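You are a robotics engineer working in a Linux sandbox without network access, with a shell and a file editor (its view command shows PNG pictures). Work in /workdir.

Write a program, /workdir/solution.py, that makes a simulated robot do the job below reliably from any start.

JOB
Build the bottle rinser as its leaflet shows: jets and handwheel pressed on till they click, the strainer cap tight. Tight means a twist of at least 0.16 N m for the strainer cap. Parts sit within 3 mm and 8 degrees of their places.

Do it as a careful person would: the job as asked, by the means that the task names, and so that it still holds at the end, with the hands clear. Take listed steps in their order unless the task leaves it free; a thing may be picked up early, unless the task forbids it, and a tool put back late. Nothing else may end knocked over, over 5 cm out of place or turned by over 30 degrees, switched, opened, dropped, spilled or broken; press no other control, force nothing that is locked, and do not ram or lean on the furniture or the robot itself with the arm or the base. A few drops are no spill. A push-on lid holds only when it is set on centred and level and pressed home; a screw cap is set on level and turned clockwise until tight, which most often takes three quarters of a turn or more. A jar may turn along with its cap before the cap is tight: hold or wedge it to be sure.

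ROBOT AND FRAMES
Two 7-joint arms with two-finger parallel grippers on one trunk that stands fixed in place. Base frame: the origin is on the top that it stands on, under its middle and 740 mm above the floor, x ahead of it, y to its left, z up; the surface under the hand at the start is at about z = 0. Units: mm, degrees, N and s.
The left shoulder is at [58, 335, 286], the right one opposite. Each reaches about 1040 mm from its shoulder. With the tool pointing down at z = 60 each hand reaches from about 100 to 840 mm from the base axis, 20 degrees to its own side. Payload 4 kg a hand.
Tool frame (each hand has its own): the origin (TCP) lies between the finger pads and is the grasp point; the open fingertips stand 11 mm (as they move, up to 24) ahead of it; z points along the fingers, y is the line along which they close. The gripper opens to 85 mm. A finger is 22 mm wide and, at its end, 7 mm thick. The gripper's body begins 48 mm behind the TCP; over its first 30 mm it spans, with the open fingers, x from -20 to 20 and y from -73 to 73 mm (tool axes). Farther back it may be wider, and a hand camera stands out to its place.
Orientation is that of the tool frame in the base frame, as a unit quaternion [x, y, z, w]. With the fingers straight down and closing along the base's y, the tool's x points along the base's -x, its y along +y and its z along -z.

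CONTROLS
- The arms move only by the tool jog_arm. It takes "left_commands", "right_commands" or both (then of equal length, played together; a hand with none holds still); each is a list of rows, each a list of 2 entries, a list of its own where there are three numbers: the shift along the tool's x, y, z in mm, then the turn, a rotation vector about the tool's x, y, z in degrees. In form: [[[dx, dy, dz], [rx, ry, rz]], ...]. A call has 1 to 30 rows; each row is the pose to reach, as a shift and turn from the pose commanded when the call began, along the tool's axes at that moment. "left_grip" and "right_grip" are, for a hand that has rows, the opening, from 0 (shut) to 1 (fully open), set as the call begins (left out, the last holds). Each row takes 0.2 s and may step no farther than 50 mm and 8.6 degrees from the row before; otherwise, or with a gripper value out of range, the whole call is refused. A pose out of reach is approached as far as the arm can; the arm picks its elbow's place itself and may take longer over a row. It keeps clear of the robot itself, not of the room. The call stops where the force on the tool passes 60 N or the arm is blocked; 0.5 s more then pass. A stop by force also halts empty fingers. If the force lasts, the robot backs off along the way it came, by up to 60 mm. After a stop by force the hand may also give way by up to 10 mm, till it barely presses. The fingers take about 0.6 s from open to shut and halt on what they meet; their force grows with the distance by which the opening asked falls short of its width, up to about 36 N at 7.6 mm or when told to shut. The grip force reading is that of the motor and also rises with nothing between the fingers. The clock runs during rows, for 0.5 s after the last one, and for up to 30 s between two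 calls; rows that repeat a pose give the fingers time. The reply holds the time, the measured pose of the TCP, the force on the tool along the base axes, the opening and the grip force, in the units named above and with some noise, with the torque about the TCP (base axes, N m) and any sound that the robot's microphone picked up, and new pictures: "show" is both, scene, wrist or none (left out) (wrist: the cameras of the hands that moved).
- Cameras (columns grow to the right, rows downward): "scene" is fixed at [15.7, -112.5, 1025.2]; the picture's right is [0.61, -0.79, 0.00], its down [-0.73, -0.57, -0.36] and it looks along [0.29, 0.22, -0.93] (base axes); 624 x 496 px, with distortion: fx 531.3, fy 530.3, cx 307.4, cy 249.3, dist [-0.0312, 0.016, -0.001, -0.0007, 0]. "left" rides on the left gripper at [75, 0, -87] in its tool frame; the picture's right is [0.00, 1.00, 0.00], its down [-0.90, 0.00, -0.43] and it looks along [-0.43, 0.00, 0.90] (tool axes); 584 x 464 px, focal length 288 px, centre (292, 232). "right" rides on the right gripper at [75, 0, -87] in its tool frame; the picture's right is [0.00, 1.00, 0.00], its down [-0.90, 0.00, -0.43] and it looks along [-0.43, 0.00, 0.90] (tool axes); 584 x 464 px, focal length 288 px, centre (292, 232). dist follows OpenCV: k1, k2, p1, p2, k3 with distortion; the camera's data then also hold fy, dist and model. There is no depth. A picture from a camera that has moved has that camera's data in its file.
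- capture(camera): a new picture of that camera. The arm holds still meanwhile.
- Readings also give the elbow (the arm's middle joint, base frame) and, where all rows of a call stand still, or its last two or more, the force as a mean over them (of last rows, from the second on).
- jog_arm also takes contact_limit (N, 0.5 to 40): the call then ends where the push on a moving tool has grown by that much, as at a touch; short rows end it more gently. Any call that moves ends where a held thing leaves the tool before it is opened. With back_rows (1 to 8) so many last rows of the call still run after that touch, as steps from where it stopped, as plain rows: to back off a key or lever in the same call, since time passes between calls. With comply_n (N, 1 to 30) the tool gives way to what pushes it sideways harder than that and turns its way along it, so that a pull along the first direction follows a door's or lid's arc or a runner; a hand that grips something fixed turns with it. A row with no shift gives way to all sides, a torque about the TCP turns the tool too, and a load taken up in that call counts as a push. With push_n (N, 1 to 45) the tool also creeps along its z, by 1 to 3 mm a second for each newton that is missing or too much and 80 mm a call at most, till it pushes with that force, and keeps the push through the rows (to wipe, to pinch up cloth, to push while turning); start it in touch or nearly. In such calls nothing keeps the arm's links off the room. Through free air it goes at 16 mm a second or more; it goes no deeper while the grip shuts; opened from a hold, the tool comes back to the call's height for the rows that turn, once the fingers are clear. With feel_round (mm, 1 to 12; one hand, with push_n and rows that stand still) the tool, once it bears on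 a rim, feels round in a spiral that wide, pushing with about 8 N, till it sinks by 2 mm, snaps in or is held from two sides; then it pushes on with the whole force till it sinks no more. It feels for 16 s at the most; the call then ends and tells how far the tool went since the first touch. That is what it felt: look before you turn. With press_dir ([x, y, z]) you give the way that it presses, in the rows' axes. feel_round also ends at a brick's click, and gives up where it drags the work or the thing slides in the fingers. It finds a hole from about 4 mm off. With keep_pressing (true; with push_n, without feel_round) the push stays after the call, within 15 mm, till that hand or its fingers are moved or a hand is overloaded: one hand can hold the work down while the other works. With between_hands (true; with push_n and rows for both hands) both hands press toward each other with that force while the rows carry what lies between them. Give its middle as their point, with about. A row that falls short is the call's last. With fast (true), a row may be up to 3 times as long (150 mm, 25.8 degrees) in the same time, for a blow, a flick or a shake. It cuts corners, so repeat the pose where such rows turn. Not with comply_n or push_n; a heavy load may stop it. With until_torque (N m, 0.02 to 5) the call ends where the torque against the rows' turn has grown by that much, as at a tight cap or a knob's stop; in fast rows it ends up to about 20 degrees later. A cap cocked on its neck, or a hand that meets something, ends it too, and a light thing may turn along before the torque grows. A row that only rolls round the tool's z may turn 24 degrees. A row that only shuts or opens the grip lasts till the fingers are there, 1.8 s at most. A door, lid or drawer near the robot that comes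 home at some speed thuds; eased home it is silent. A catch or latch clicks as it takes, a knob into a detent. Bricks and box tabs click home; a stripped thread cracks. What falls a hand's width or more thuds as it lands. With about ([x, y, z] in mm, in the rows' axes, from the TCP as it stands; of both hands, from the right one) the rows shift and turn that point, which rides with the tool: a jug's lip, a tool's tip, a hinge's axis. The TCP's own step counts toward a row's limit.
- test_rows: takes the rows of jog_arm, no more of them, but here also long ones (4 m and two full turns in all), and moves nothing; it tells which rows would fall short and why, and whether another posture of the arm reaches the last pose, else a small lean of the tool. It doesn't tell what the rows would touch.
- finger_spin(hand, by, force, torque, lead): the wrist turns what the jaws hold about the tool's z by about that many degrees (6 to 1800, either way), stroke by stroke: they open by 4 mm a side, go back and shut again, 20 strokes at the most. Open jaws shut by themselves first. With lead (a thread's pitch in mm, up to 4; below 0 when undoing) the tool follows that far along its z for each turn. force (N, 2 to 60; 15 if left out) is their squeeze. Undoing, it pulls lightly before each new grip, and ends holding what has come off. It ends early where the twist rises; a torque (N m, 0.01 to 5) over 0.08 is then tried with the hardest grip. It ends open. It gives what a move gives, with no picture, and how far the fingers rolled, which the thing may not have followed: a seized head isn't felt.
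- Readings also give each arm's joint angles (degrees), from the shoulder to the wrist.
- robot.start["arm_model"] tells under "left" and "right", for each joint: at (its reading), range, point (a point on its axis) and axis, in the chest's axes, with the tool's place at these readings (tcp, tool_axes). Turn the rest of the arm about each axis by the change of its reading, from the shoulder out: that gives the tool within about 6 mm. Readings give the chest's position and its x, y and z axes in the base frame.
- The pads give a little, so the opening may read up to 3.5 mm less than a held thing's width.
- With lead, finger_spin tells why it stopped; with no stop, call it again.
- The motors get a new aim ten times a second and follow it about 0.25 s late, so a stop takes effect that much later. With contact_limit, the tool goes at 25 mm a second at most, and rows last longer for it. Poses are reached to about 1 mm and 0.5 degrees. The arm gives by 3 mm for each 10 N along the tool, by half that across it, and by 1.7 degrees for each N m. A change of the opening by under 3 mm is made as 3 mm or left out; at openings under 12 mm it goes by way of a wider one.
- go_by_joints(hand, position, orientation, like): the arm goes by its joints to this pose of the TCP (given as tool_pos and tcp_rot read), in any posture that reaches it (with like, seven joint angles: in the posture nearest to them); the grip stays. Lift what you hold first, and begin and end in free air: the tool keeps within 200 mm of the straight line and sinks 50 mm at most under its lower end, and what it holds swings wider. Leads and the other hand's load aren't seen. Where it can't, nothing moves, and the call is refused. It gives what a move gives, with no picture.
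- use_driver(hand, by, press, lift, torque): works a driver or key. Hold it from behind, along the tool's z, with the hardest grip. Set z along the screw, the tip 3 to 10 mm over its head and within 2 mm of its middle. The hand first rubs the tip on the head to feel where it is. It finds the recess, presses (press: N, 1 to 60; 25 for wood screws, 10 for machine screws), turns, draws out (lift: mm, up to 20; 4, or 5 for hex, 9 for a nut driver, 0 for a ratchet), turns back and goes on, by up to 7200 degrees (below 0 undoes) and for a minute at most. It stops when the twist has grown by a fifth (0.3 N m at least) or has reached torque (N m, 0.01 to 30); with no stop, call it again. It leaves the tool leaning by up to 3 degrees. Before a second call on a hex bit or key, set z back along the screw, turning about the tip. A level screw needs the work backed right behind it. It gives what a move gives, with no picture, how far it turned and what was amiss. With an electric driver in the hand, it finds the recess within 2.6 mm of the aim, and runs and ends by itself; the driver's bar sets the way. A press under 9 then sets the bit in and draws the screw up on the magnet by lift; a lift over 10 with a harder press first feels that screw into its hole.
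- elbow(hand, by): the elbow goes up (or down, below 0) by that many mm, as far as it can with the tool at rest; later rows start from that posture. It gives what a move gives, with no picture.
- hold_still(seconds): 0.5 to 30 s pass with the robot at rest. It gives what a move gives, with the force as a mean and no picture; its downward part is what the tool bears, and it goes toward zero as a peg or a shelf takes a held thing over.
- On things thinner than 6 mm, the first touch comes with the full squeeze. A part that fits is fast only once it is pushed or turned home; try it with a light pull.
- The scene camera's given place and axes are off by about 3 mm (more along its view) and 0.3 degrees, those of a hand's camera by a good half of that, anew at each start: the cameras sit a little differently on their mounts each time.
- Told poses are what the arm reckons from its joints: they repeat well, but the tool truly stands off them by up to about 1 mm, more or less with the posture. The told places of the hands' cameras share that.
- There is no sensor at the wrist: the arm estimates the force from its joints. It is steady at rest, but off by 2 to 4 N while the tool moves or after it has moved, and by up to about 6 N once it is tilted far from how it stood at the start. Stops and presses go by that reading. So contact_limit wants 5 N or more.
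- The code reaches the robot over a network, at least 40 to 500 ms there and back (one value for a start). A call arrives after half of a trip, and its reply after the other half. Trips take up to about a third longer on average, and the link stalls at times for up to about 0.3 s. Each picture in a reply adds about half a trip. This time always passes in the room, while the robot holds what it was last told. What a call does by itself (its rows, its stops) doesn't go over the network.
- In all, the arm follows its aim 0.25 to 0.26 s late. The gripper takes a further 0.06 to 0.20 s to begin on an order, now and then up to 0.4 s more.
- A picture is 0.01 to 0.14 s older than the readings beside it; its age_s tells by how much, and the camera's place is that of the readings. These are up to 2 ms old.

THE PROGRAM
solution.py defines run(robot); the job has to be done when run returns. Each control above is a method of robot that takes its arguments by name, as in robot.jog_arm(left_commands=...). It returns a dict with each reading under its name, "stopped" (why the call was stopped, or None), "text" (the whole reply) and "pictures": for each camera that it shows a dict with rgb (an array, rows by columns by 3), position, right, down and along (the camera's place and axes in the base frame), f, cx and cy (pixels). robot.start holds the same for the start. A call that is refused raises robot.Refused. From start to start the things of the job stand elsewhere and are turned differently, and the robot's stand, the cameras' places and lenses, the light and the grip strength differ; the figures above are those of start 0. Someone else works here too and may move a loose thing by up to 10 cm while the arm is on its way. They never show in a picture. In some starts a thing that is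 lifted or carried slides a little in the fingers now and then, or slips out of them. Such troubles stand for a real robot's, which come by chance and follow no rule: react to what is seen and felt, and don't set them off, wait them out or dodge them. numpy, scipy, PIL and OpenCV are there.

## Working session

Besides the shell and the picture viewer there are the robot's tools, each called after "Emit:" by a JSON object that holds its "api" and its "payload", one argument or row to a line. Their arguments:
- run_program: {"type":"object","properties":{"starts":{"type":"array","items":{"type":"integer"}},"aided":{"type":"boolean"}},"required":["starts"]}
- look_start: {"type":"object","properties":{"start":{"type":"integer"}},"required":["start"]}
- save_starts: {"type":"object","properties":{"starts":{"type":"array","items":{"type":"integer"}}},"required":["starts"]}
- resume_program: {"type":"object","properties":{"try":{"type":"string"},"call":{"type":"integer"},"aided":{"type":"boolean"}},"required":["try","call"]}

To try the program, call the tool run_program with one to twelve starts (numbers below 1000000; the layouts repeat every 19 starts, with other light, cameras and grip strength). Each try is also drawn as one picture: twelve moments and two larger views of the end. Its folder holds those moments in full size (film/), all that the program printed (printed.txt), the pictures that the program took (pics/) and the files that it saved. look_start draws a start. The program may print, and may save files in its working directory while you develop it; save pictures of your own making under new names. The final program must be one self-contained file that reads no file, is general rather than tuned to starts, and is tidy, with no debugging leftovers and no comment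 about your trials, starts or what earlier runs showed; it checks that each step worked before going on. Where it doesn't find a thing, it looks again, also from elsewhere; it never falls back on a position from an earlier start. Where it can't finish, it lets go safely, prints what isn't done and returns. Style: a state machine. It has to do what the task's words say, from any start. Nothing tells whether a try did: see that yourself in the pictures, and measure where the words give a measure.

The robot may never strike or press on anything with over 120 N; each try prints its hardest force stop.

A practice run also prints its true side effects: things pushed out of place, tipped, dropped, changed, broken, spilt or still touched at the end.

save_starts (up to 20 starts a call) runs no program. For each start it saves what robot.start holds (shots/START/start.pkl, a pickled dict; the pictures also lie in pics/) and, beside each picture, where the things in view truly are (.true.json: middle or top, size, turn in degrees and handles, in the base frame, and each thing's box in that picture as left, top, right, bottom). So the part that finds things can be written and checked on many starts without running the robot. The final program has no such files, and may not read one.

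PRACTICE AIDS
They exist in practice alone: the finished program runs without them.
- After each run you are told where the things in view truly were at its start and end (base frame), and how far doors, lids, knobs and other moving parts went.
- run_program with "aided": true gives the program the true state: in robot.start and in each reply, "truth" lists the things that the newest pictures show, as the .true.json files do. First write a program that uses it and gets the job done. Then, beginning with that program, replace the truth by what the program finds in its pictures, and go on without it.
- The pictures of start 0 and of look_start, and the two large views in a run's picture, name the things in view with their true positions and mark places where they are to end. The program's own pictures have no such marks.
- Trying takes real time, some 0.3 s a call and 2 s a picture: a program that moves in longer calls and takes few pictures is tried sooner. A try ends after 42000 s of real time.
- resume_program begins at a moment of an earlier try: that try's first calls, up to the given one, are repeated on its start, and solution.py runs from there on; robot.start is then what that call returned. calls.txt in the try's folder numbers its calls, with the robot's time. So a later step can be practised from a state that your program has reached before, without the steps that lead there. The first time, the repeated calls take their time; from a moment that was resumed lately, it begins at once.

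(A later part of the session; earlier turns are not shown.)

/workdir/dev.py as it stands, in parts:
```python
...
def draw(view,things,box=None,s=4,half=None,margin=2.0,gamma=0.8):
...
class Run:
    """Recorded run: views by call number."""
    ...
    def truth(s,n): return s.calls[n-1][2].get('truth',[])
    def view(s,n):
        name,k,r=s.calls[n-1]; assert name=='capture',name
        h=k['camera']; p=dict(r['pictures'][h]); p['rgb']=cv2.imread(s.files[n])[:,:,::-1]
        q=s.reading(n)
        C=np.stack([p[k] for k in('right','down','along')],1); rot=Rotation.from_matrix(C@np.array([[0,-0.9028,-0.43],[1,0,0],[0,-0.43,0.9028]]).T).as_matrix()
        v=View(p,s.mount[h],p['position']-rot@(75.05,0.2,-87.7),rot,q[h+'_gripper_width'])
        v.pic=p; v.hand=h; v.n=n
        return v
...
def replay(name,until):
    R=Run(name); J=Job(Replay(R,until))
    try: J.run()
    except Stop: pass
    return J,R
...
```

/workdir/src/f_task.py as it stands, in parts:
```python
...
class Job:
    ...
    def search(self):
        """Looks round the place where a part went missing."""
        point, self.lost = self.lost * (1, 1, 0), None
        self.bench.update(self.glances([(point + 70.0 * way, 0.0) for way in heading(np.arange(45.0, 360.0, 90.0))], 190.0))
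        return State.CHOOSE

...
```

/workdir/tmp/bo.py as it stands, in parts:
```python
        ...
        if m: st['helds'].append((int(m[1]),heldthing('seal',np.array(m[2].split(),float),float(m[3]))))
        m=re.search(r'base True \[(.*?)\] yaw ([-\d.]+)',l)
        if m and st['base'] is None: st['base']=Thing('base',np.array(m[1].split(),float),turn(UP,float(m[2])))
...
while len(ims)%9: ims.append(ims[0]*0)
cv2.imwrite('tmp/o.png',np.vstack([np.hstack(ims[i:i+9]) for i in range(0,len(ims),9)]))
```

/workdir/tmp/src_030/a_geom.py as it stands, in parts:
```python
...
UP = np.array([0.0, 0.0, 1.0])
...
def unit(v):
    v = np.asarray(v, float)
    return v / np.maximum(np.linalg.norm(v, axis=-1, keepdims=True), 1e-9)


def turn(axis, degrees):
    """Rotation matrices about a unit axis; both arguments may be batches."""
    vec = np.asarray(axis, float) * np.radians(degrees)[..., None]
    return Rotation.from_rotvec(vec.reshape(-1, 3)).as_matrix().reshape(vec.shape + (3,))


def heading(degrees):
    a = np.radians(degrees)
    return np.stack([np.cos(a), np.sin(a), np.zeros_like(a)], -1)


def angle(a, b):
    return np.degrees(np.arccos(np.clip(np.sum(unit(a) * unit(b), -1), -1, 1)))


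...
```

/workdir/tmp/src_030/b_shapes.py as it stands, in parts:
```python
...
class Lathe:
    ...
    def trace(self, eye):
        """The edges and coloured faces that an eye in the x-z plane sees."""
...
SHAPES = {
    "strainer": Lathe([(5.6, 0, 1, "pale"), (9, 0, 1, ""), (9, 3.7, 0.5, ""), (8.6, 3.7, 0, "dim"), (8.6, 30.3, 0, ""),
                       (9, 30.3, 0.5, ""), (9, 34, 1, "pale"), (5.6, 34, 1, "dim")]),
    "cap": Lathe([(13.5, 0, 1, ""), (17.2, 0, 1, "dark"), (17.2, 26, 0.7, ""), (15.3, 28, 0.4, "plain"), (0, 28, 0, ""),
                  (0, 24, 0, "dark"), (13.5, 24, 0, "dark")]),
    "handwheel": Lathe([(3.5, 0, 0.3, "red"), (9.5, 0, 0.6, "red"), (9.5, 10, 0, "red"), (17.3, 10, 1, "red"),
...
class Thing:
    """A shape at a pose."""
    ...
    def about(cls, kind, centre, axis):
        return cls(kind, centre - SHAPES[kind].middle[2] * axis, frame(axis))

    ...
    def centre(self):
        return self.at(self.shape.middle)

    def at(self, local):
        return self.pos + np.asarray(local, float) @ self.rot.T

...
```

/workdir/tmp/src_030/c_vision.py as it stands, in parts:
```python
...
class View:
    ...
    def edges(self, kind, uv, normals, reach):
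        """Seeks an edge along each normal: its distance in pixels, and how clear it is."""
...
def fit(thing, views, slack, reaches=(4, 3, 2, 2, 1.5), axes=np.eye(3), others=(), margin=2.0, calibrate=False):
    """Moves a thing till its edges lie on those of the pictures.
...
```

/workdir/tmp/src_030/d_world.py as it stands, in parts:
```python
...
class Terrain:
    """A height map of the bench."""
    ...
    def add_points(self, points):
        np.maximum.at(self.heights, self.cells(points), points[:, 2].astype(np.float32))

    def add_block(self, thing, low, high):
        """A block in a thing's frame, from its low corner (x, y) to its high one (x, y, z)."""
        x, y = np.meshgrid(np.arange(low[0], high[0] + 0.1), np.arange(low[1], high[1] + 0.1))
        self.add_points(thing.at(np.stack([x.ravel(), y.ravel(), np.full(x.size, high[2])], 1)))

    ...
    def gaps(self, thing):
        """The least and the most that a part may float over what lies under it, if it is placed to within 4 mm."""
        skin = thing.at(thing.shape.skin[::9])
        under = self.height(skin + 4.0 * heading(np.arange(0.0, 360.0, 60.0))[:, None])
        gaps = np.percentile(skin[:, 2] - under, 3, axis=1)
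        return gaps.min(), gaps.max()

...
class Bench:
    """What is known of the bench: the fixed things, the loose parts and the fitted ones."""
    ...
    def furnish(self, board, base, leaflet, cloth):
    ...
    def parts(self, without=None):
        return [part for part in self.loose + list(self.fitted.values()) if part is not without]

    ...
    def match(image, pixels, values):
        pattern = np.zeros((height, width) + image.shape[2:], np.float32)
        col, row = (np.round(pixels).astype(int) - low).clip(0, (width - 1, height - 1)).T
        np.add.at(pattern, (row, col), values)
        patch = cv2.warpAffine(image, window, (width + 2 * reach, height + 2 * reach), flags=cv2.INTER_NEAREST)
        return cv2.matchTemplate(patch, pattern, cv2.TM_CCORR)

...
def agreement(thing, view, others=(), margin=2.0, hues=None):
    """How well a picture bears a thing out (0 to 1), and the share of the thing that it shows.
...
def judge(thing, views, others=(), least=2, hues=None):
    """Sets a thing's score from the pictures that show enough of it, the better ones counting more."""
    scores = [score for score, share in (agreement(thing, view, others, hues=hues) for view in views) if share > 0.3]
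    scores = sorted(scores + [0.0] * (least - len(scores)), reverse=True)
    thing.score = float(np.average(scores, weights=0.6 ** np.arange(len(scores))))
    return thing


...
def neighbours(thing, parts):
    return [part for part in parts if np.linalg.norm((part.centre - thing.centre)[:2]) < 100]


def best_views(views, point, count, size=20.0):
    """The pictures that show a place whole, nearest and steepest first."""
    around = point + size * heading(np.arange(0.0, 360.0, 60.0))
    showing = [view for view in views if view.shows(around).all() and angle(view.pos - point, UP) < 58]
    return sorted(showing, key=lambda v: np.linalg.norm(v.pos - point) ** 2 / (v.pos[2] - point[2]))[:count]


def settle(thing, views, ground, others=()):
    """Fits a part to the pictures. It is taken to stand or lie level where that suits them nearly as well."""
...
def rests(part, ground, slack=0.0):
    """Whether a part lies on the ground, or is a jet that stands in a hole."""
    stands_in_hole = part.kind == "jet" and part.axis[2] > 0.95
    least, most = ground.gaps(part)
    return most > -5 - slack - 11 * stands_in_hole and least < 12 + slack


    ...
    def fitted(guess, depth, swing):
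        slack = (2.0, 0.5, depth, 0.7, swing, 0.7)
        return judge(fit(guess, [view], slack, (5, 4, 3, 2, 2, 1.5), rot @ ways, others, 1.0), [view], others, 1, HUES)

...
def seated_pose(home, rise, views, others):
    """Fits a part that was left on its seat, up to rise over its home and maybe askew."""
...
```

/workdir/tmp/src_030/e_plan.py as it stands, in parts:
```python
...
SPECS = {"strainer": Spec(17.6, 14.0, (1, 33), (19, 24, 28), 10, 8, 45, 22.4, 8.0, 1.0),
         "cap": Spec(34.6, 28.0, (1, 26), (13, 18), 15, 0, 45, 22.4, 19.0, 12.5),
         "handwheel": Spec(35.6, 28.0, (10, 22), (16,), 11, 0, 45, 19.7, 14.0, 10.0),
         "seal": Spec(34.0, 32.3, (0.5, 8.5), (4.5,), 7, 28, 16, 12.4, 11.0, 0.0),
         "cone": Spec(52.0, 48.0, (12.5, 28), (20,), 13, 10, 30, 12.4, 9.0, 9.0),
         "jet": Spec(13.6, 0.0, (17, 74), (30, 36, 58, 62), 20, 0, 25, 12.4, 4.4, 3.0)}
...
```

```bash
cd /workdir && W=220 ./lg 030_start1908 369 405 | head -50; cat > tmp/ls.py <<'E'
from dev import *
J,R=replay('030_start1908',231)
b=J.bench
part=[p for p in b.loose if p.kind=='seal' and abs(p.centre[0]-205)<10][0]
print(part.centre,part.axis,part.score,'board',b.board.pos)
ground=Terrain(b.fixed,b.fitted.values())
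ims=[]
for ns in ((233,235),(319,321),(367,369)):
    V=[R.view(n) for n in ns]
    print(len(best_views(V,part.centre,4)),[round(angle(v.pos-part.centre,UP)) for v in V])
    a=settle(part,V,ground,neighbours(part,b.parts(part)))
    print(a.centre,a.axis,a.score,ground.gaps(a),rests(a,ground,2.0), [agreement(a,v,[ground]) for v in V], [agreement(part,v,[ground]) for v in V])
    ims.append(np.hstack([draw(v,[t],half=55,s=3) for v in V for t in (part,a)]))
cv2.imwrite('tmp/o.png',np.vstack(ims))
E
time python3 - < tmp/ls.py
```

```text
369 update {} 0.1s
369 PICK left seal [-43. 70.8]
369 part [204.7 178.9 4.5] 0.92 err [-0.3 -0.1 -6.5] tilt 0/26 setbacks 0 | grasp ('4.6', 'seat', 52.0, 'lean 19', '[-9. 0. 26.]') 0.3s
370 jog l {grip0.61} [165.3, 134.5, 98.2] F [-1.2, 0.0, 0.9] w 52.0 
373 jog l {cl10} [205.7, 179.1, 35.2] F [-2.0, 0.7, 0.2] w 52.0 
374 jog l {cl8} [206.9, 179.1, 27.3] F [-0.8, 0.2, 0.6] w 52.0 
375 jog l {grip0.38} [206.8, 179.1, 27.3] F [-0.9, 0.3, 0.8] w 32.0 
376 jog l {cl20} [206.7, 178.9, 39.6] F [-1.5, 0.1, -0.3] w 32.0 
377 jog l [205.9, 179.6, 83.3] F [-1.6, 0.5, 0.7] w 32.0 
378 held [-8.7 -0.4 26.3] pitch 20.0 d [-0. -0.4 -0. ] 0.0 score 0.67 err [-0.6 -0.4 -6.5] tilt 0/26 0.0s
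378 CARRY left seal [-43. 70.8]
379 INSERT left seal [-43. 70.8]
380 held [-8.9 -0.4 26.3] pitch 20.1 d [-0.2 0. -0.1] 0.0 score 0.67 err [ 0.2 -0.8 -6.7] tilt 0/26 0.0s
380 base True [328.3 0.1 37.7] yaw 0.12 score 0.84
381 jog l {cl10} [286.8, 71.1, 89.0] F [-1.3, 0.3, 0.0] w 32.0 
382 held [-8.7 -0.4 26.3] pitch 20.1 d [0.2 0. 0.1] 0.0 score 0.66 err [-0.6 -0.4 -7.2] tilt 0/26 0.0s
383 jog l {cl10} [285.8, 67.8, 82.0] F [-2.1, 0.9, -0.1] w 32.0 
384 jog l {cl10} [285.1, 69.0, 74.8] F [-2.6, 0.3, 0.5] w 32.0 
384 LEAVE left seal [-43. 70.8]
385 jog l {grip0.51} [285.1, 69.1, 74.7] F [-2.4, 0.3, 0.3] w 43.2 
386 jog l [285.1, 69.3, 94.8] F [-2.0, 0.0, 0.5] w 43.2 
386 EXAMINE left seal [-43. 70.8]
390 base True [327.5 -0.8 40.4] yaw -0.09 score 0.85
390 seated [-0.1 -0.9 4.6] tilt 9.9 score 0.96 err [-0.2 -0.5 -0.5] tilt 10/2 0.1s
390 SECURE left seal [-43. 70.8]
391 jog l {grip0.27} [259.6, 31.1, 146.7] F [-1.7, -0.1, 1.0] w 23.2 
393 base True [327.4 -1.4 39.6] yaw 0.36 score 0.85
394 jog l {cl10} [283.5, 69.5, 83.9] F [-1.1, 0.9, 0.2] w 23.2 
395 jog l {cl7} [284.2, 70.4, 78.3] F [-1.7, 0.9, 1.7] w 23.2 ['row 5: touch
396 jog l {'push_n': 30} [284.2, 70.3, 68.4] F [-3.1, 1.7, 30.3] w 24.0 
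397 jog l [284.4, 70.1, 69.7] F [-2.7, 1.5, 7.9] w 23.2 
398 jog l [284.6, 69.8, 92.0] F [-1.1, -0.2, 0.0] w 23.2 
398 EXAMINE left seal [-43. 70.8]
402 base True [327.6 -1.6 39.3] yaw 0.25 score 0.84
402 seated [-0.3 -0.1 -2.4] tilt 5.2 score 0.95 err [-0.6 -1. -1.1] tilt 5/0 0.1s
402 CHOOSE left seal [-43. 70.8]
402 INSPECT left cone [ 43. -15.2]
[204.93 177.82   4.47] [-0.  0.  1.] 0.7254290294508826 board [348.18   0.71  11.97]
2 [11, 13]
[204.62 178.93   4.52] [-0.  0.  1.] 0.9222754409788733 (np.float64(-11.964029335660438), np.float64(0.016890492878816384)) True [(0.8750900853819563, np.float64(0.8540145985401459)), (0.8683064523331222, np.float64(1.0))] [(0.7762640753830663, np.float64(0.8540145985401459)), (0.8530936894530852, np.float64(1.0))]
2 [11, 12]
[204.8  178.92   4.52] [-0. -0.  1.] 0.9290180210416282 (np.float64(-11.95702640553488), np.float64(-0.4930798286287864)) True [(0.8745396123227985, np.float64(0.8540145985401459)), (0.8850079596892002, np.float64(1.0))] [(0.8003814912366205, np.float64(0.8418491484184915)), (0.8511671430758472, np.float64(1.0))]
2 [11, 12]
[204.77 179.     4.5 ] [-0.  0.  1.] 0.9175919288191107 (np.float64(-11.983037290522631), np.float64(-0.0021087109955514353)) True [(0.8809463930514311, np.float64(0.8540145985401459)), (0.905486797095518, np.float64(1.0))] [(0.803254325411893, np.float64(0.8540145985401459)), (0.9117375347329644, np.float64(1.0))]
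real	1m30.011s
user	1m30.062s
sys	0m0.475s
```

```bash
cd /workdir && cat > tmp/ls.py <<'E'
from dev import *
R=Run('030_start1908')
b=Bench([np.array([58,335,286.]),np.array([58,-335,286.])])
b.furnish(Thing('board',(348.18,0.71,12),np.eye(3)),Thing('base',(327.5,0,38),np.eye(3)),Thing('leaflet',(540,0,0),np.eye(3)),np.zeros(Terrain.CELLS,bool))
ground=Terrain(b.fixed)
ims=[]
for ns in ((233,235),(319,321),(367,369)):
    V=[R.view(n) for n in ns]; row=[]
    print([ (t['centre'],t['tilt']) for t in R.truth(ns[0]) if t['name']=='cup seal' and abs(t['centre'][0]-205)<9], V[0].pos,V[1].pos)
    for tilt,z in ((0,4.5),(-13,8),(-26,11),(-40,14),(26,11)):
        g=Thing.about('seal',np.array([205,179,z]),np.array([np.sin(np.radians(tilt)),0,np.cos(np.radians(tilt))]))
        a=judge(fit(g,V,(5,5,5,15,15,15),(4,3,3,2,2,1.5),others=[ground]),V,[ground])
        print(tilt,a.centre,a.axis,round(a.score,3),np.round(ground.gaps(a),1))
        if tilt in(0,-26): row+=[draw(v,[a],half=55,s=3) for v in V]
    ims.append(np.hstack(row))
cv2.imwrite('tmp/o.png',np.vstack(ims))
E
time python3 - < tmp/ls.py
```

```text
[([205.0, 179.0, 11.0], 26)] [242.89 180.69 193.68] [163.   181.09 194.17]
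0 [205.51 178.98   7.99] [-0.13  0.03  0.99] 0.922 [-7.  -0.8]
-13 [205.52 178.97   8.  ] [-0.14  0.03  0.99] 0.922 [-6.9 -0.7]
-26 [205.   178.9   11.38] [-0.41  0.02  0.91] 0.926 [-0.7  1.9]
-40 [205.   178.91  11.4 ] [-0.41  0.02  0.91] 0.926 [-0.7  2. ]
26 [205.   179.04   9.  ] [-0.04  0.02  1.  ] 0.913 [-7.   1.8]
[([205.0, 179.0, 11.0], 26)] [243.1  182.28 200.49] [163.99 181.9  200.97]
0 [205.59 178.96   8.32] [-0.14  0.03  0.99] 0.929 [-6.6 -0.4]
-13 [205.61 178.97   8.41] [-0.15  0.03  0.99] 0.928 [-6.4 -0.2]
-26 [205.14 178.91  11.51] [-0.41  0.01  0.91] 0.912 [-0.5  2.1]
-40 [205.14 178.92  11.54] [-0.41  0.01  0.91] 0.912 [-0.5  2.1]
26 [204.37 179.12   9.18] [ 0.42 -0.05  0.91] 0.727 [-12.1  -0.7]
[([205.0, 179.0, 11.0], 26)] [243.2  180.99 199.97] [162.6  181.88 200.68]
0 [205.56 178.96   6.8 ] [-0.12  0.02  0.99] 0.918 [-8.3 -2.2]
-13 [205.58 178.96   6.87] [-0.13  0.02  0.99] 0.919 [-8.2 -2. ]
-26 [205.11 178.89  10.31] [-0.4   0.01  0.92] 0.922 [-1.9  0.9]
-40 [205.12 178.88  10.36] [-0.4   0.01  0.92] 0.923 [-1.9  0.9]
26 [204.13 178.88   7.88] [ 0.42 -0.    0.91] 0.721 [-13.7  -1.9]
real	0m0.979s
user	0m1.199s
sys	0m0.095s
```

View /workdir/tmp/o.png

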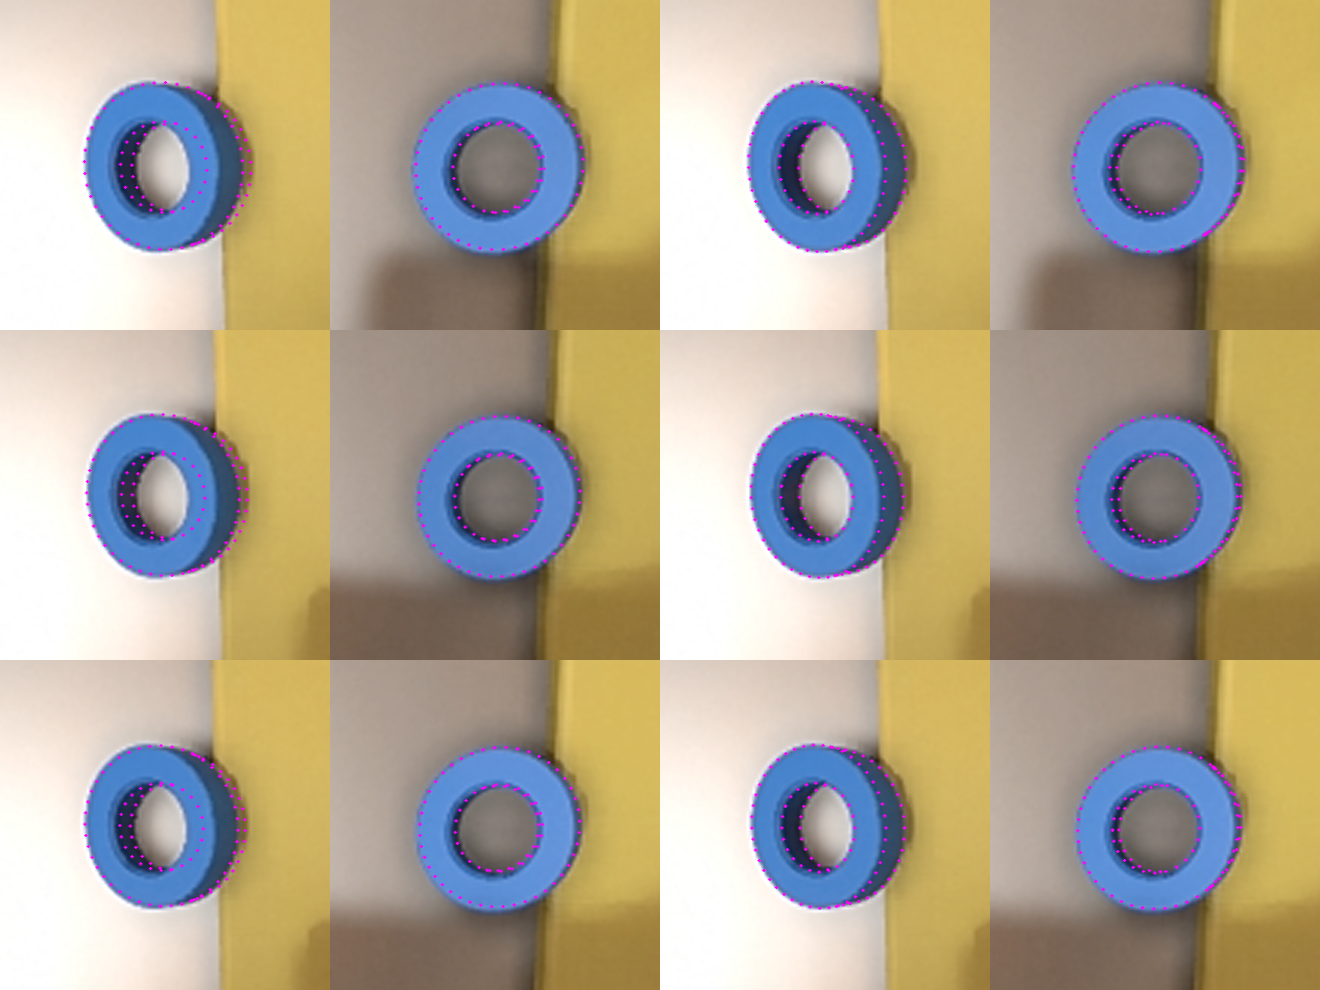

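```bash
cd /workdir && cat > tmp/ls2.py <<'E'
from dev import *
def close(t,V,others=(),margin=2.0):
    out=[]
    for v in V:
        _,uv,n,w,sh=v.trace(t,others,margin)
        if len(uv)<8: continue
        off,cl=v.edges(t.kind,uv,n,2)
        out.append(w@(cl*np.exp(-(off/0.7)**2))/w.sum())
    return np.mean(out) if out else 0.
R=Run('030_start1908')
b=Bench([np.array([58,335,286.]),np.array([58,-335,286.])])
b.furnish(Thing('board',(348.18,0.71,12),np.eye(3)),Thing('base',(327.5,0,38),np.eye(3)),Thing('leaflet',(540,0,0),np.eye(3)),np.zeros(Terrain.CELLS,bool))
ground=Terrain(b.fixed)
for ns in ((233,235),(319,321),(367,369),(245,247)):
    V=[R.view(n) for n in ns]
    c=np.array([205,179.]) if ns[0]!=245 else np.array([134,222.])
    for tilt,z in ((0,4.5),(-13,8),(-26,11),(-40,14),(26,11)):
        g=Thing.about('seal',np.r_[c,z],np.array([np.sin(np.radians(tilt)),0,np.cos(np.radians(tilt))]))
        a=judge(fit(g,V,(5,5,5,15,15,15),(4,3,3,2,2,1.5),others=[ground]),V,[ground])
        print(tilt,a.centre,a.axis,round(a.score,3),round(close(a,V,[ground]),3))
    g=Thing.about('seal',np.r_[c,4.5],UP)
    a=judge(fit(g,V,(5, 5, 0.3, 0.01, 0.01, 10),(4,3,2,1.5),others=[ground]),V,[ground]); print('level',a.centre,round(a.score,3),round(close(a,V,[ground]),3))
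E
python3 - < tmp/ls2.py; cat tmp/ss.py; ls runs | tail -40 | tr '\n' ' '
```

```text
0 [205.51 178.98   7.99] [-0.13  0.03  0.99] 0.922 0.525
-13 [205.52 178.97   8.  ] [-0.14  0.03  0.99] 0.922 0.523
-26 [205.   178.9   11.38] [-0.41  0.02  0.91] 0.926 0.62
-40 [205.   178.91  11.4 ] [-0.41  0.02  0.91] 0.926 0.62
26 [205.   179.04   9.  ] [-0.04  0.02  1.  ] 0.913 0.431
level [204.62 178.94   4.52] 0.872 0.388
0 [205.59 178.96   8.32] [-0.14  0.03  0.99] 0.929 0.525
-13 [205.61 178.97   8.41] [-0.15  0.03  0.99] 0.928 0.521
-26 [205.14 178.91  11.51] [-0.41  0.01  0.91] 0.912 0.589
-40 [205.14 178.92  11.54] [-0.41  0.01  0.91] 0.912 0.586
26 [204.37 179.12   9.18] [ 0.42 -0.05  0.91] 0.727 0.384
level [204.8  178.92   4.52] 0.881 0.42
0 [205.56 178.96   6.8 ] [-0.12  0.02  0.99] 0.918 0.522
-13 [205.58 178.96   6.87] [-0.13  0.02  0.99] 0.919 0.512
-26 [205.11 178.89  10.31] [-0.4   0.01  0.92] 0.922 0.623
-40 [205.12 178.88  10.36] [-0.4   0.01  0.92] 0.923 0.619
26 [204.13 178.88   7.88] [ 0.42 -0.    0.91] 0.721 0.355
level [204.76 178.99   4.49] 0.897 0.415
0 [134.15 221.53   4.63] [ 0.03 -0.02  1.  ] 0.968 0.724
-13 [134.15 221.52   4.66] [ 0.02 -0.02  1.  ] 0.969 0.721
-26 [134.13 221.52   4.66] [ 0.01 -0.02  1.  ] 0.968 0.72
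-40 [134.09 221.4    5.75] [-0.19 -0.05  0.98] 0.946 0.615
26 [134.15 221.52   4.7 ] [ 0.04 -0.02  1.  ] 0.967 0.725
level [134.14 221.51   4.53] 0.968 0.707
import glob,re,os
import numpy as np
rows=[]
for d in sorted(glob.glob('/workdir/runs/0*')):
    if os.path.basename(d)[:3]<os.environ.get('R','015') or not os.path.exists(d+'/log.txt'): continue
    L=open(d+'/log.txt').read().split('\n'); cur=None; kind=None; jogs=[]
    for l in L:
        m=re.match(r' *(\d+) +[\d.]+ ([A-Z_]+) (\w+) (\w+) (.*)',l)
        if m:
            kind=m[4]
            if m[2]=='LEAVE' and kind=='seal':
                cur=[os.path.basename(d),m[1],m[3][0],m[5],jogs[-1]-jogs[-2],[]]; rows.append(cur)
            elif m[2] in('PICK',): cur=None
        m=re.search(r'jog [lr] .*?\[([-\d., ]+)\] F',l)
        if m: jogs.append(np.array(m[1].split(','),float))
        m=re.search(r'seated \[(.*?)\] tilt ([\d.]+) score ([\d.]+) err \[(.*?)\] tilt \d+/(\d+)',l)
        if m and cur and kind=='seal':
            p=np.array(m[1].split(),float); cur[5].append('o%.1f l%.1f t%d/%s'%(np.hypot(*p[:2]),p[2],float(m[2]),m[5]))
for r in rows:
    if len(r[5])>2 or int(r[5][0].split('/')[-1])>9 or os.environ.get('ALL'): print(r[0][:3],r[0][9:],*r[1:4],r[4].round(1),' | '.join(r[5]))
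print(len(rows))
o=np.array([[float(x) for x in re.findall(r'[\d.]+',r[5][0])] for r in rows if r[5]])
print(np.percentile(o,[10,50,75,90,97],axis=0))
015_start0 015_start1 015_start16 015_start5 015_start7 016_start12 016_start17 016_start3 016_start4 016_start8 017_start3 018_start3 019_start3 020_start3 021_start3 022_start10 022_start11 022_start13 022_start6 022_start9 023_start1900 023_start1902 023_start1914 023_start1915 023_start1918 024_start1900 025_start1900 026_start1918 027_start1918 028_start1900 028_start1903 028_start1907 028_start1916 028_start1918 029_start1900 030_start1901 030_start1904 030_start1905 030_start1906 030_start1908 
```

```bash
cd /workdir && cat > tmp/ls3.py <<'E'
from dev import *
def close(t,V,others=(),margin=2.0):
    out=[]
    for v in V:
        _,uv,n,w,sh=v.trace(t,others,margin)
        if len(uv)<8: continue
        off,cl=v.edges(t.kind,uv,n,2)
        out.append(w@(cl*np.exp(-(off/0.7)**2))/w.sum())
    return np.mean(out) if out else 0.
def tilts(seal,V,others):
    O=[seal]+[Thing.about('seal',seal.centre+2*UP,unit(UP+0.5*w)) for w in heading(np.arange(0.,360,60))]
    O=[judge(fit(o,V,(5,5,5,15,15,15),(4,3,3,2,2,1.5),others=others),V,others) for o in O]
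    return max(O,key=lambda o:close(o,V,others))
rows=[]
for d in sorted(glob.glob('/workdir/runs/0*')):
    nm=os.path.basename(d)
    if nm[:3] not in('022','023','028','030') or not os.path.exists(d+'/log.txt'): continue
    R=Run(d); kind=None; base=None
    for l in open(d+'/log.txt'):
        m=re.match(r' *(\d+) +[\d.]+ ([A-Z_]+) (\w+) (\w+) (.*)',l)
        if m: kind=m[4]; st=m[2]; place=np.array(m[5].strip('[] ').split(),float) if m[4]!='None' else None
        m=re.search(r'base True \[(.*?)\] yaw ([-\d.]+)',l)
        if m: base=Thing('base',np.array(m[1].split(),float),turn(UP,float(m[2])))
        m=re.search(r'^ *(\d+).*seated \[(.*?)\] tilt ([\d.]+) score ([\d.]+) err \[(.*?)\] tilt \d+/(\d+)',l)
        if m and kind=='seal' and float(m[4])>0.4:
            n=int(m[1]); ns=[k for k in R.files if k<=n][-2:]; V=[R.view(k) for k in ns]
            g=Terrain(0.); g.add_block(base,(-82,-113),(82,113,0))
            for post,pl in SHAPES['base'].posts: g.add_points(base.at(post.skin+pl))
            home=Thing('seal',base.at((*place,SPECS['seal'].home)),np.eye(3))
            a=seated_pose(home,SPECS['seal'].mouth-SPECS['seal'].home,V,[g])
            b=tilts(a,V,[g])
            T=min([t for t in R.truth(n) if t['name']=='cup seal'],key=lambda t:np.linalg.norm(t['centre']-a.centre))
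            tt=min(T['tilt'],180-T['tilt'])
            rows.append((tt,angle(a.axis,UP),angle(b.axis,UP),(a.centre-T['centre'])[2],(b.centre-T['centre'])[2],T['centre'][2]))
            if abs(rows[-1][1]-tt)>7 or abs(rows[-1][2]-tt)>7: print(nm,n,np.round(rows[-1],1),round(close(a,V,[g]),2),round(close(b,V,[g]),2))
r=np.array(rows); print(len(r)); print('tilt err',np.percentile(np.abs(r[:,1:3]-r[:,:1]),[50,90,97],axis=0).T); print('z err',np.percentile(r[:,3:5],[3,10,50,90,97],axis=0).T)
E
time python3 - < tmp/ls3.py; grep -n "SPECS = " -B6 -A12 src/e_plan.py
```

```text
022_start10 262 [ 0.  11.3 15.3 -1.7 -1.9 43. ] 0.78 0.78
022_start11 185 [ 0.  13.3  8.   1.1  0.9 43. ] 0.55 0.61
022_start13 268 [ 0.  14.9  8.7  0.7  0.4 43. ] 0.65 0.69
022_start6 222 [ 0.  12.   7.5 -0.1  0.3 43. ] 0.69 0.73
022_start6 303 [ 0.   4.8  7.7  0.5  0.3 43. ] 0.69 0.73
022_start9 240 [ 0.   8.   9.6 -1.2 -1.4 43. ] 0.68 0.67
023_start1902 261 [ 0.  14.3  7.1 -0.7  0.7 43. ] 0.64 0.68
023_start1902 289 [14.   3.8 14.6 -0.7  0.2 53. ] 0.52 0.67
023_start1902 301 [ 0.   3.2  7.9 -0.   1.2 43. ] 0.65 0.73
023_start1914 226 [ 0.   2.  14.5  0.7  1.4 54. ] 0.56 0.6
023_start1914 308 [ 2.   2.1  9.1  1.7  1.8 54. ] 0.61 0.62
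023_start1915 174 [ 2.   1.2 11.5 -0.7  0.8 54. ] 0.48 0.56
023_start1915 368 [ 2.   8.2 11.5 -0.8 -0.8 54. ] 0.59 0.59
028_start1900 215 [25.   6.8 26.7 -2.5  1.3 52. ] 0.45 0.57
028_start1900 228 [33.  10.5 31.5 -2.7  0.3 51. ] 0.4 0.57
028_start1900 241 [41.  18.4 17.8 -0.7 -0.3 52. ] 0.49 0.5
028_start1900 253 [35.  13.  33.2 -2.1  1.4 51. ] 0.43 0.61
028_start1900 266 [36.  14.7  6.9 -2.6  1.  51. ] 0.43 0.53
028_start1900 286 [36.   9.8  4.9 -1.3 -0.8 52. ] 0.5 0.51
028_start1900 298 [32.   8.8 32.  -5.  -0.7 51. ] 0.37 0.58
028_start1900 348 [22.  10.2 20.1 -2.6 -0.  52. ] 0.44 0.62
028_start1900 443 [ 0.   7.2  9.3 -0.  -0.2 43. ] 0.68 0.68
028_start1900 590 [23.   3.6 22.6 -2.1 -0.2 51. ] 0.4 0.55
028_start1903 392 [ 0.   3.2  8.2 -2.1 -1.2 43. ] 0.67 0.68
028_start1916 284 [ 0.   2.7  8.9 -0.4  1.  43. ] 0.67 0.74
028_start1916 325 [ 0.   2.3  7.8 -1.3 -0.3 43. ] 0.69 0.75
028_start1918 299 [ 0.  13.6  5.5 -0.5  0.5 43. ] 0.7 0.75
030_start1901 194 [ 0.   2.8  7.3  1.3  1.6 43. ] 0.73 0.75
030_start1901 261 [ 1.   4.6 10.4  0.5  0.4 54. ] 0.61 0.66
030_start1901 273 [ 0.  12.1  8.4  0.6  0.5 43. ] 0.64 0.67
030_start1901 299 [ 0.   1.1  8.2  0.2  1.  55. ] 0.6 0.65
030_start1901 312 [ 0.   6.2  7.5  1.   1.2 43. ] 0.75 0.77
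030_start1904 228 [ 0.   4.3  7.9 -0.4  0.8 43. ] 0.64 0.7
030_start1904 294 [18.   2.2 17.5 -2.1 -0.2 53. ] 0.56 0.73
030_start1904 310 [24.   7.1 19.9 -2.   0.1 50. ] 0.57 0.63
030_start1904 322 [ 0.   6.3  9.1 -1.6  0.9 43. ] 0.56 0.65
030_start1905 275 [ 0.  14.  14.6 -1.1 -1.6 43. ] 0.73 0.75
030_start1906 256 [ 1.   2.8 11.4 -0.8  0.5 54. ] 0.52 0.58
030_start1906 307 [ 0.   8.4  6.6 -1.4 -1.  43. ] 0.72 0.72
030_start1908 390 [ 2.  10.   3.8 -0.4  0.  50. ] 0.65 0.69
156
tilt err [[ 1.95 12.05 21.53]
 [ 2.76  8.31 14.54]]
z err [[-2.29 -1.4  -0.1   0.8   1.23]
 [-1.32 -0.97  0.1   1.09  1.55]]
5-# width, shut: the part's width where it is gripped, and the opening asked to hold it.
6-# band, heights, contact: the stretch of its axis that has this width, places to grip, and the wanted length of contact.
7-# pitch, spread: the best slant of the hand against it, and a slant by which that may well be missed. A ring is held
8-# so that the camera looks down its bore, since an error in depth then does no harm.
9-# mouth, entered, home: the level of its foot over the plate when on its seat's rim, when let go, and when fitted.
10-Spec = namedtuple("Spec", "width shut band heights contact pitch spread mouth entered home")
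11:SPECS = {"strainer": Spec(17.6, 14.0, (1, 33), (19, 24, 28), 10, 8, 45, 22.4, 8.0, 1.0),
12-         "cap": Spec(34.6, 28.0, (1, 26), (13, 18), 15, 0, 45, 22.4, 19.0, 12.5),
13-         "handwheel": Spec(35.6, 28.0, (10, 22), (16,), 11, 0, 45, 19.7, 14.0, 10.0),
14-         "seal": Spec(34.0, 32.3, (0.5, 8.5), (4.5,), 7, 28, 16, 12.4, 11.0, 0.0),
15-         "cone": Spec(52.0, 48.0, (12.5, 28), (20,), 13, 10, 30, 12.4, 9.0, 9.0),
16-         "jet": Spec(13.6, 0.0, (17, 74), (30, 36, 58, 62), 20, 0, 25, 12.4, 4.4, 3.0)}
17-# How much wider the fingers open to let go of a part, and how wide they open while a jet changes hands.
18-RELEASE, HANDOVER = 9.0, 42.0
19-SPINS = turn(UP, np.arange(0.0, 360.0, 10.0))
20-BOOM = np.linspace((30, 0, 100, 45), (-130, 0, 780, 55), 14)
21-
22-Choice = namedtuple("Choice", "cost index pos rot q")
23-Grasp = namedtuple("Grasp", "cost part pos rot q opening purpose")
real	0m33.968s
user	0m33.356s
sys	0m0.385s
```

```bash
cd /workdir && cat > tmp/pe.py <<'E'
import glob,re,os,numpy as np
n=0
for d in sorted(glob.glob('/workdir/runs/0*')):
    nm=os.path.basename(d)
    if nm[:3]<os.environ.get('R','015') or not os.path.exists(d+'/log.txt'): continue
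    for l in open(d+'/log.txt'):
        m=re.match(r' *(\d+) +[\d.]+ ([A-Z_]+) (\w+) (\w+) (.*)',l)
        if m: kind=m[4]
        m=re.search(r'^ *(\d+).* part \[(.*?)\] ([\d.]+) err \[(.*?)\] tilt (\d+)/(\d+)',l)
        if m:
            n+=1; e=np.array(m[4].split(),float); a,b=int(m[5]),int(m[6])
            if kind in('seal','strainer'): a,b=min(a,180-a),min(b,180-b)
            if abs(a-b)>9 or np.linalg.norm(e)>3.5 or (kind=='seal' and b>5): print(nm,m[1],kind,m[2],m[3],e,a,b)
print(n)
E
python3 - < tmp/pe.py
```

```text
015_start16 280 seal 480.2 169.6  16.2 0.81 [0.2 0.6 1.2] 43 44
015_start7 254 seal 162.2 334.2  16.3 0.80 [ 0.2 -0.8  2.3] 36 38
015_start7 313 seal 321.9 311.2  30.4 0.65 [-1.1 -0.8  2.4] 90 90
016_start17 82 cap  388.9 -469.8   17.7 0.73 [ 0.9 -1.8 -2.3] 9 23
016_start17 195 seal 312.6 244.3  17.1 0.96 [-0.4 -0.7  0.1] 13 0
016_start17 273 seal 265.  252.4  12.4 0.85 [ 0.  -2.6 -1.6] 20 38
016_start3 239 seal 371.8 356.2  15.3 0.90 [-0.2  1.2  1.3] 40 39
016_start3 261 seal 210.8 228.4  12.4 0.86 [-0.2  0.4 -0.6] 4 35
016_start3 443 jet  444.8 -181.9   60.7 0.85 [-0.2  0.1  3.7] 0 0
016_start4 304 seal 212.1 294.   13.7 0.76 [ 0.1  1.  -0.3] 35 38
016_start4 327 seal 470.7 415.4  17.  0.69 [ 0.7 -0.6  1. ] 89 90
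016_start8 231 seal 204.5 179.    4.5 0.88 [-0.5 -0.  -6.5] 0 26
022_start11 190 seal 211.8 293.6  12.7 0.76 [-0.2 -0.4 -1.3] 7 38
022_start9 245 seal 222.9 354.    9.6 0.90 [-0.1 -2.  -2.4] 11 31
023_start1902 225 seal 205.5 288.8   9.9 0.88 [-1.5 -0.2 -2.1] 26 28
023_start1902 265 seal 218.6 362.9   4.5 0.89 [-0.4 -0.1 -6.5] 0 25
023_start1918 92 strainer 378.4 -86.1  67.4 0.67 [5.4 2.9 2.4] 16 6
023_start1918 143 strainer  419.4 -133.7   27.2 0.63 [-0.6  0.3  7.2] 86 90
023_start1918 157 strainer  420.6 -132.8   25.4 0.55 [0.6 1.2 5.4] 83 90
023_start1918 181 strainer  420.3 -132.3   26.5 0.62 [0.3 1.7 6.5] 82 90
023_start1918 207 strainer  419.5 -134.3   26.6 0.62 [-0.5 -0.3  6.6] 85 90
023_start1918 230 strainer  420.8 -134.    24.9 0.61 [0.8 0.  4.9] 86 90
023_start1918 253 strainer  419.3 -133.9   28.5 0.60 [-0.7  0.1  8.5] 86 90
023_start1918 266 strainer  419.8 -132.7   23.5 0.58 [-0.2  1.3  3.5] 82 90
023_start1918 288 strainer  420.  -133.3   26.6 0.65 [0.  1.7 6.6] 82 90
023_start1918 311 strainer  419.2 -135.    27.3 0.56 [-0.8  0.   7.3] 82 90
023_start1918 321 strainer  419.3 -134.1   27.9 0.61 [-0.7  0.9  7.9] 85 90
023_start1918 336 strainer  420.5 -133.4   27.5 0.60 [0.5 1.6 7.5] 82 90
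025_start1900 105 handwheel  259.  -430.2    6.  0.51 [ -0.   -3.2 -12. ] 90 90
027_start1918 58 strainer  419.4 -133.8   26.5 0.62 [-0.6  0.2  6.5] 86 90
027_start1918 85 strainer  420.4 -132.3   24.4 0.62 [0.4 1.7 4.4] 82 90
027_start1918 110 strainer  418.7 -132.9   24.  0.67 [-0.3  1.1  4. ] 86 90
027_start1918 133 strainer  419.7 -133.5   26.2 0.61 [-0.3  0.5  6.2] 84 90
027_start1918 147 strainer  420.8 -131.9   23.  0.61 [0.8 2.1 3. ] 82 90
027_start1918 187 strainer  418.9 -135.3   25.3 0.57 [-1.1 -0.3  5.3] 82 90
027_start1918 218 strainer  411.1 -139.8   23.6 0.60 [0.1 1.2 3.6] 82 90
028_start1900 271 seal 367.6  70.9  49.9 0.82 [ 0.6 -1.1 -1.1] 7 36
028_start1900 303 seal 366.2  71.5  51.7 0.84 [0.2 0.5 0.7] 30 32
028_start1900 318 seal 366.3  69.8  51.9 0.87 [ 0.3 -1.2 -0.1] 30 31
028_start1900 333 seal 366.3  69.6  51.7 0.87 [ 0.3 -1.4 -0.3] 29 31
028_start1900 377 seal 365.6  72.   52.  0.86 [-0.4  1.   1. ] 32 33
028_start1900 393 seal 365.9  70.2  51.4 0.87 [-0.1 -0.8  0.4] 31 32
028_start1900 526 seal 365.6  70.6  52.1 0.90 [-0.4 -1.4  1.1] 32 31
028_start1900 542 seal 364.6  73.5  50.7 0.87 [ 0.6  0.5 -1.3] 13 29
028_start1900 561 seal 364.2  71.7  52.2 0.89 [ 0.2 -1.3  0.2] 29 29
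028_start1900 576 seal 364.4  73.2  51.5 0.84 [0.4 0.2 0.5] 14 23
028_start1900 595 seal 364.6  71.6  51.7 0.91 [ 0.6 -1.4  0.7] 23 23
028_start1900 610 seal 364.6  71.1  51.7 0.90 [ 0.6 -0.9 -0.3] 22 24
028_start1900 625 seal 364.5  73.2  52.3 0.90 [0.5 1.2 0.3] 23 23
028_start1903 318 seal 373.2 354.8  15.6 0.90 [ 1.2 -0.2  1.6] 39 39
028_start1903 358 seal 211.2 228.   14.1 0.89 [0.2 1.  1.1] 33 36
028_start1907 323 seal 162.3 336.2  12.8 0.79 [ 0.3  1.2 -1.2] 35 38
028_start1907 392 seal 181.1 132.5  23.9 0.81 [ 2.1  0.5 -3.1] 26 44
028_start1916 288 seal 479.3 169.4  16.2 0.83 [-0.7  0.4  1.2] 44 44
028_start1918 236 seal 258.4 355.7  13.8 0.81 [ 0.4 -0.3 -0.2] 5 36
028_start1918 870 jet 283.7  -1.6  80.9 0.70 [-0.3 -0.6  3.9] 56 54
030_start1904 272 seal 213.4 294.5  11.  0.81 [ 1.4  1.5 -3. ] 18 38
030_start1908 369 seal 204.7 178.9   4.5 0.92 [-0.3 -0.1 -6.5] 0 26
552
```

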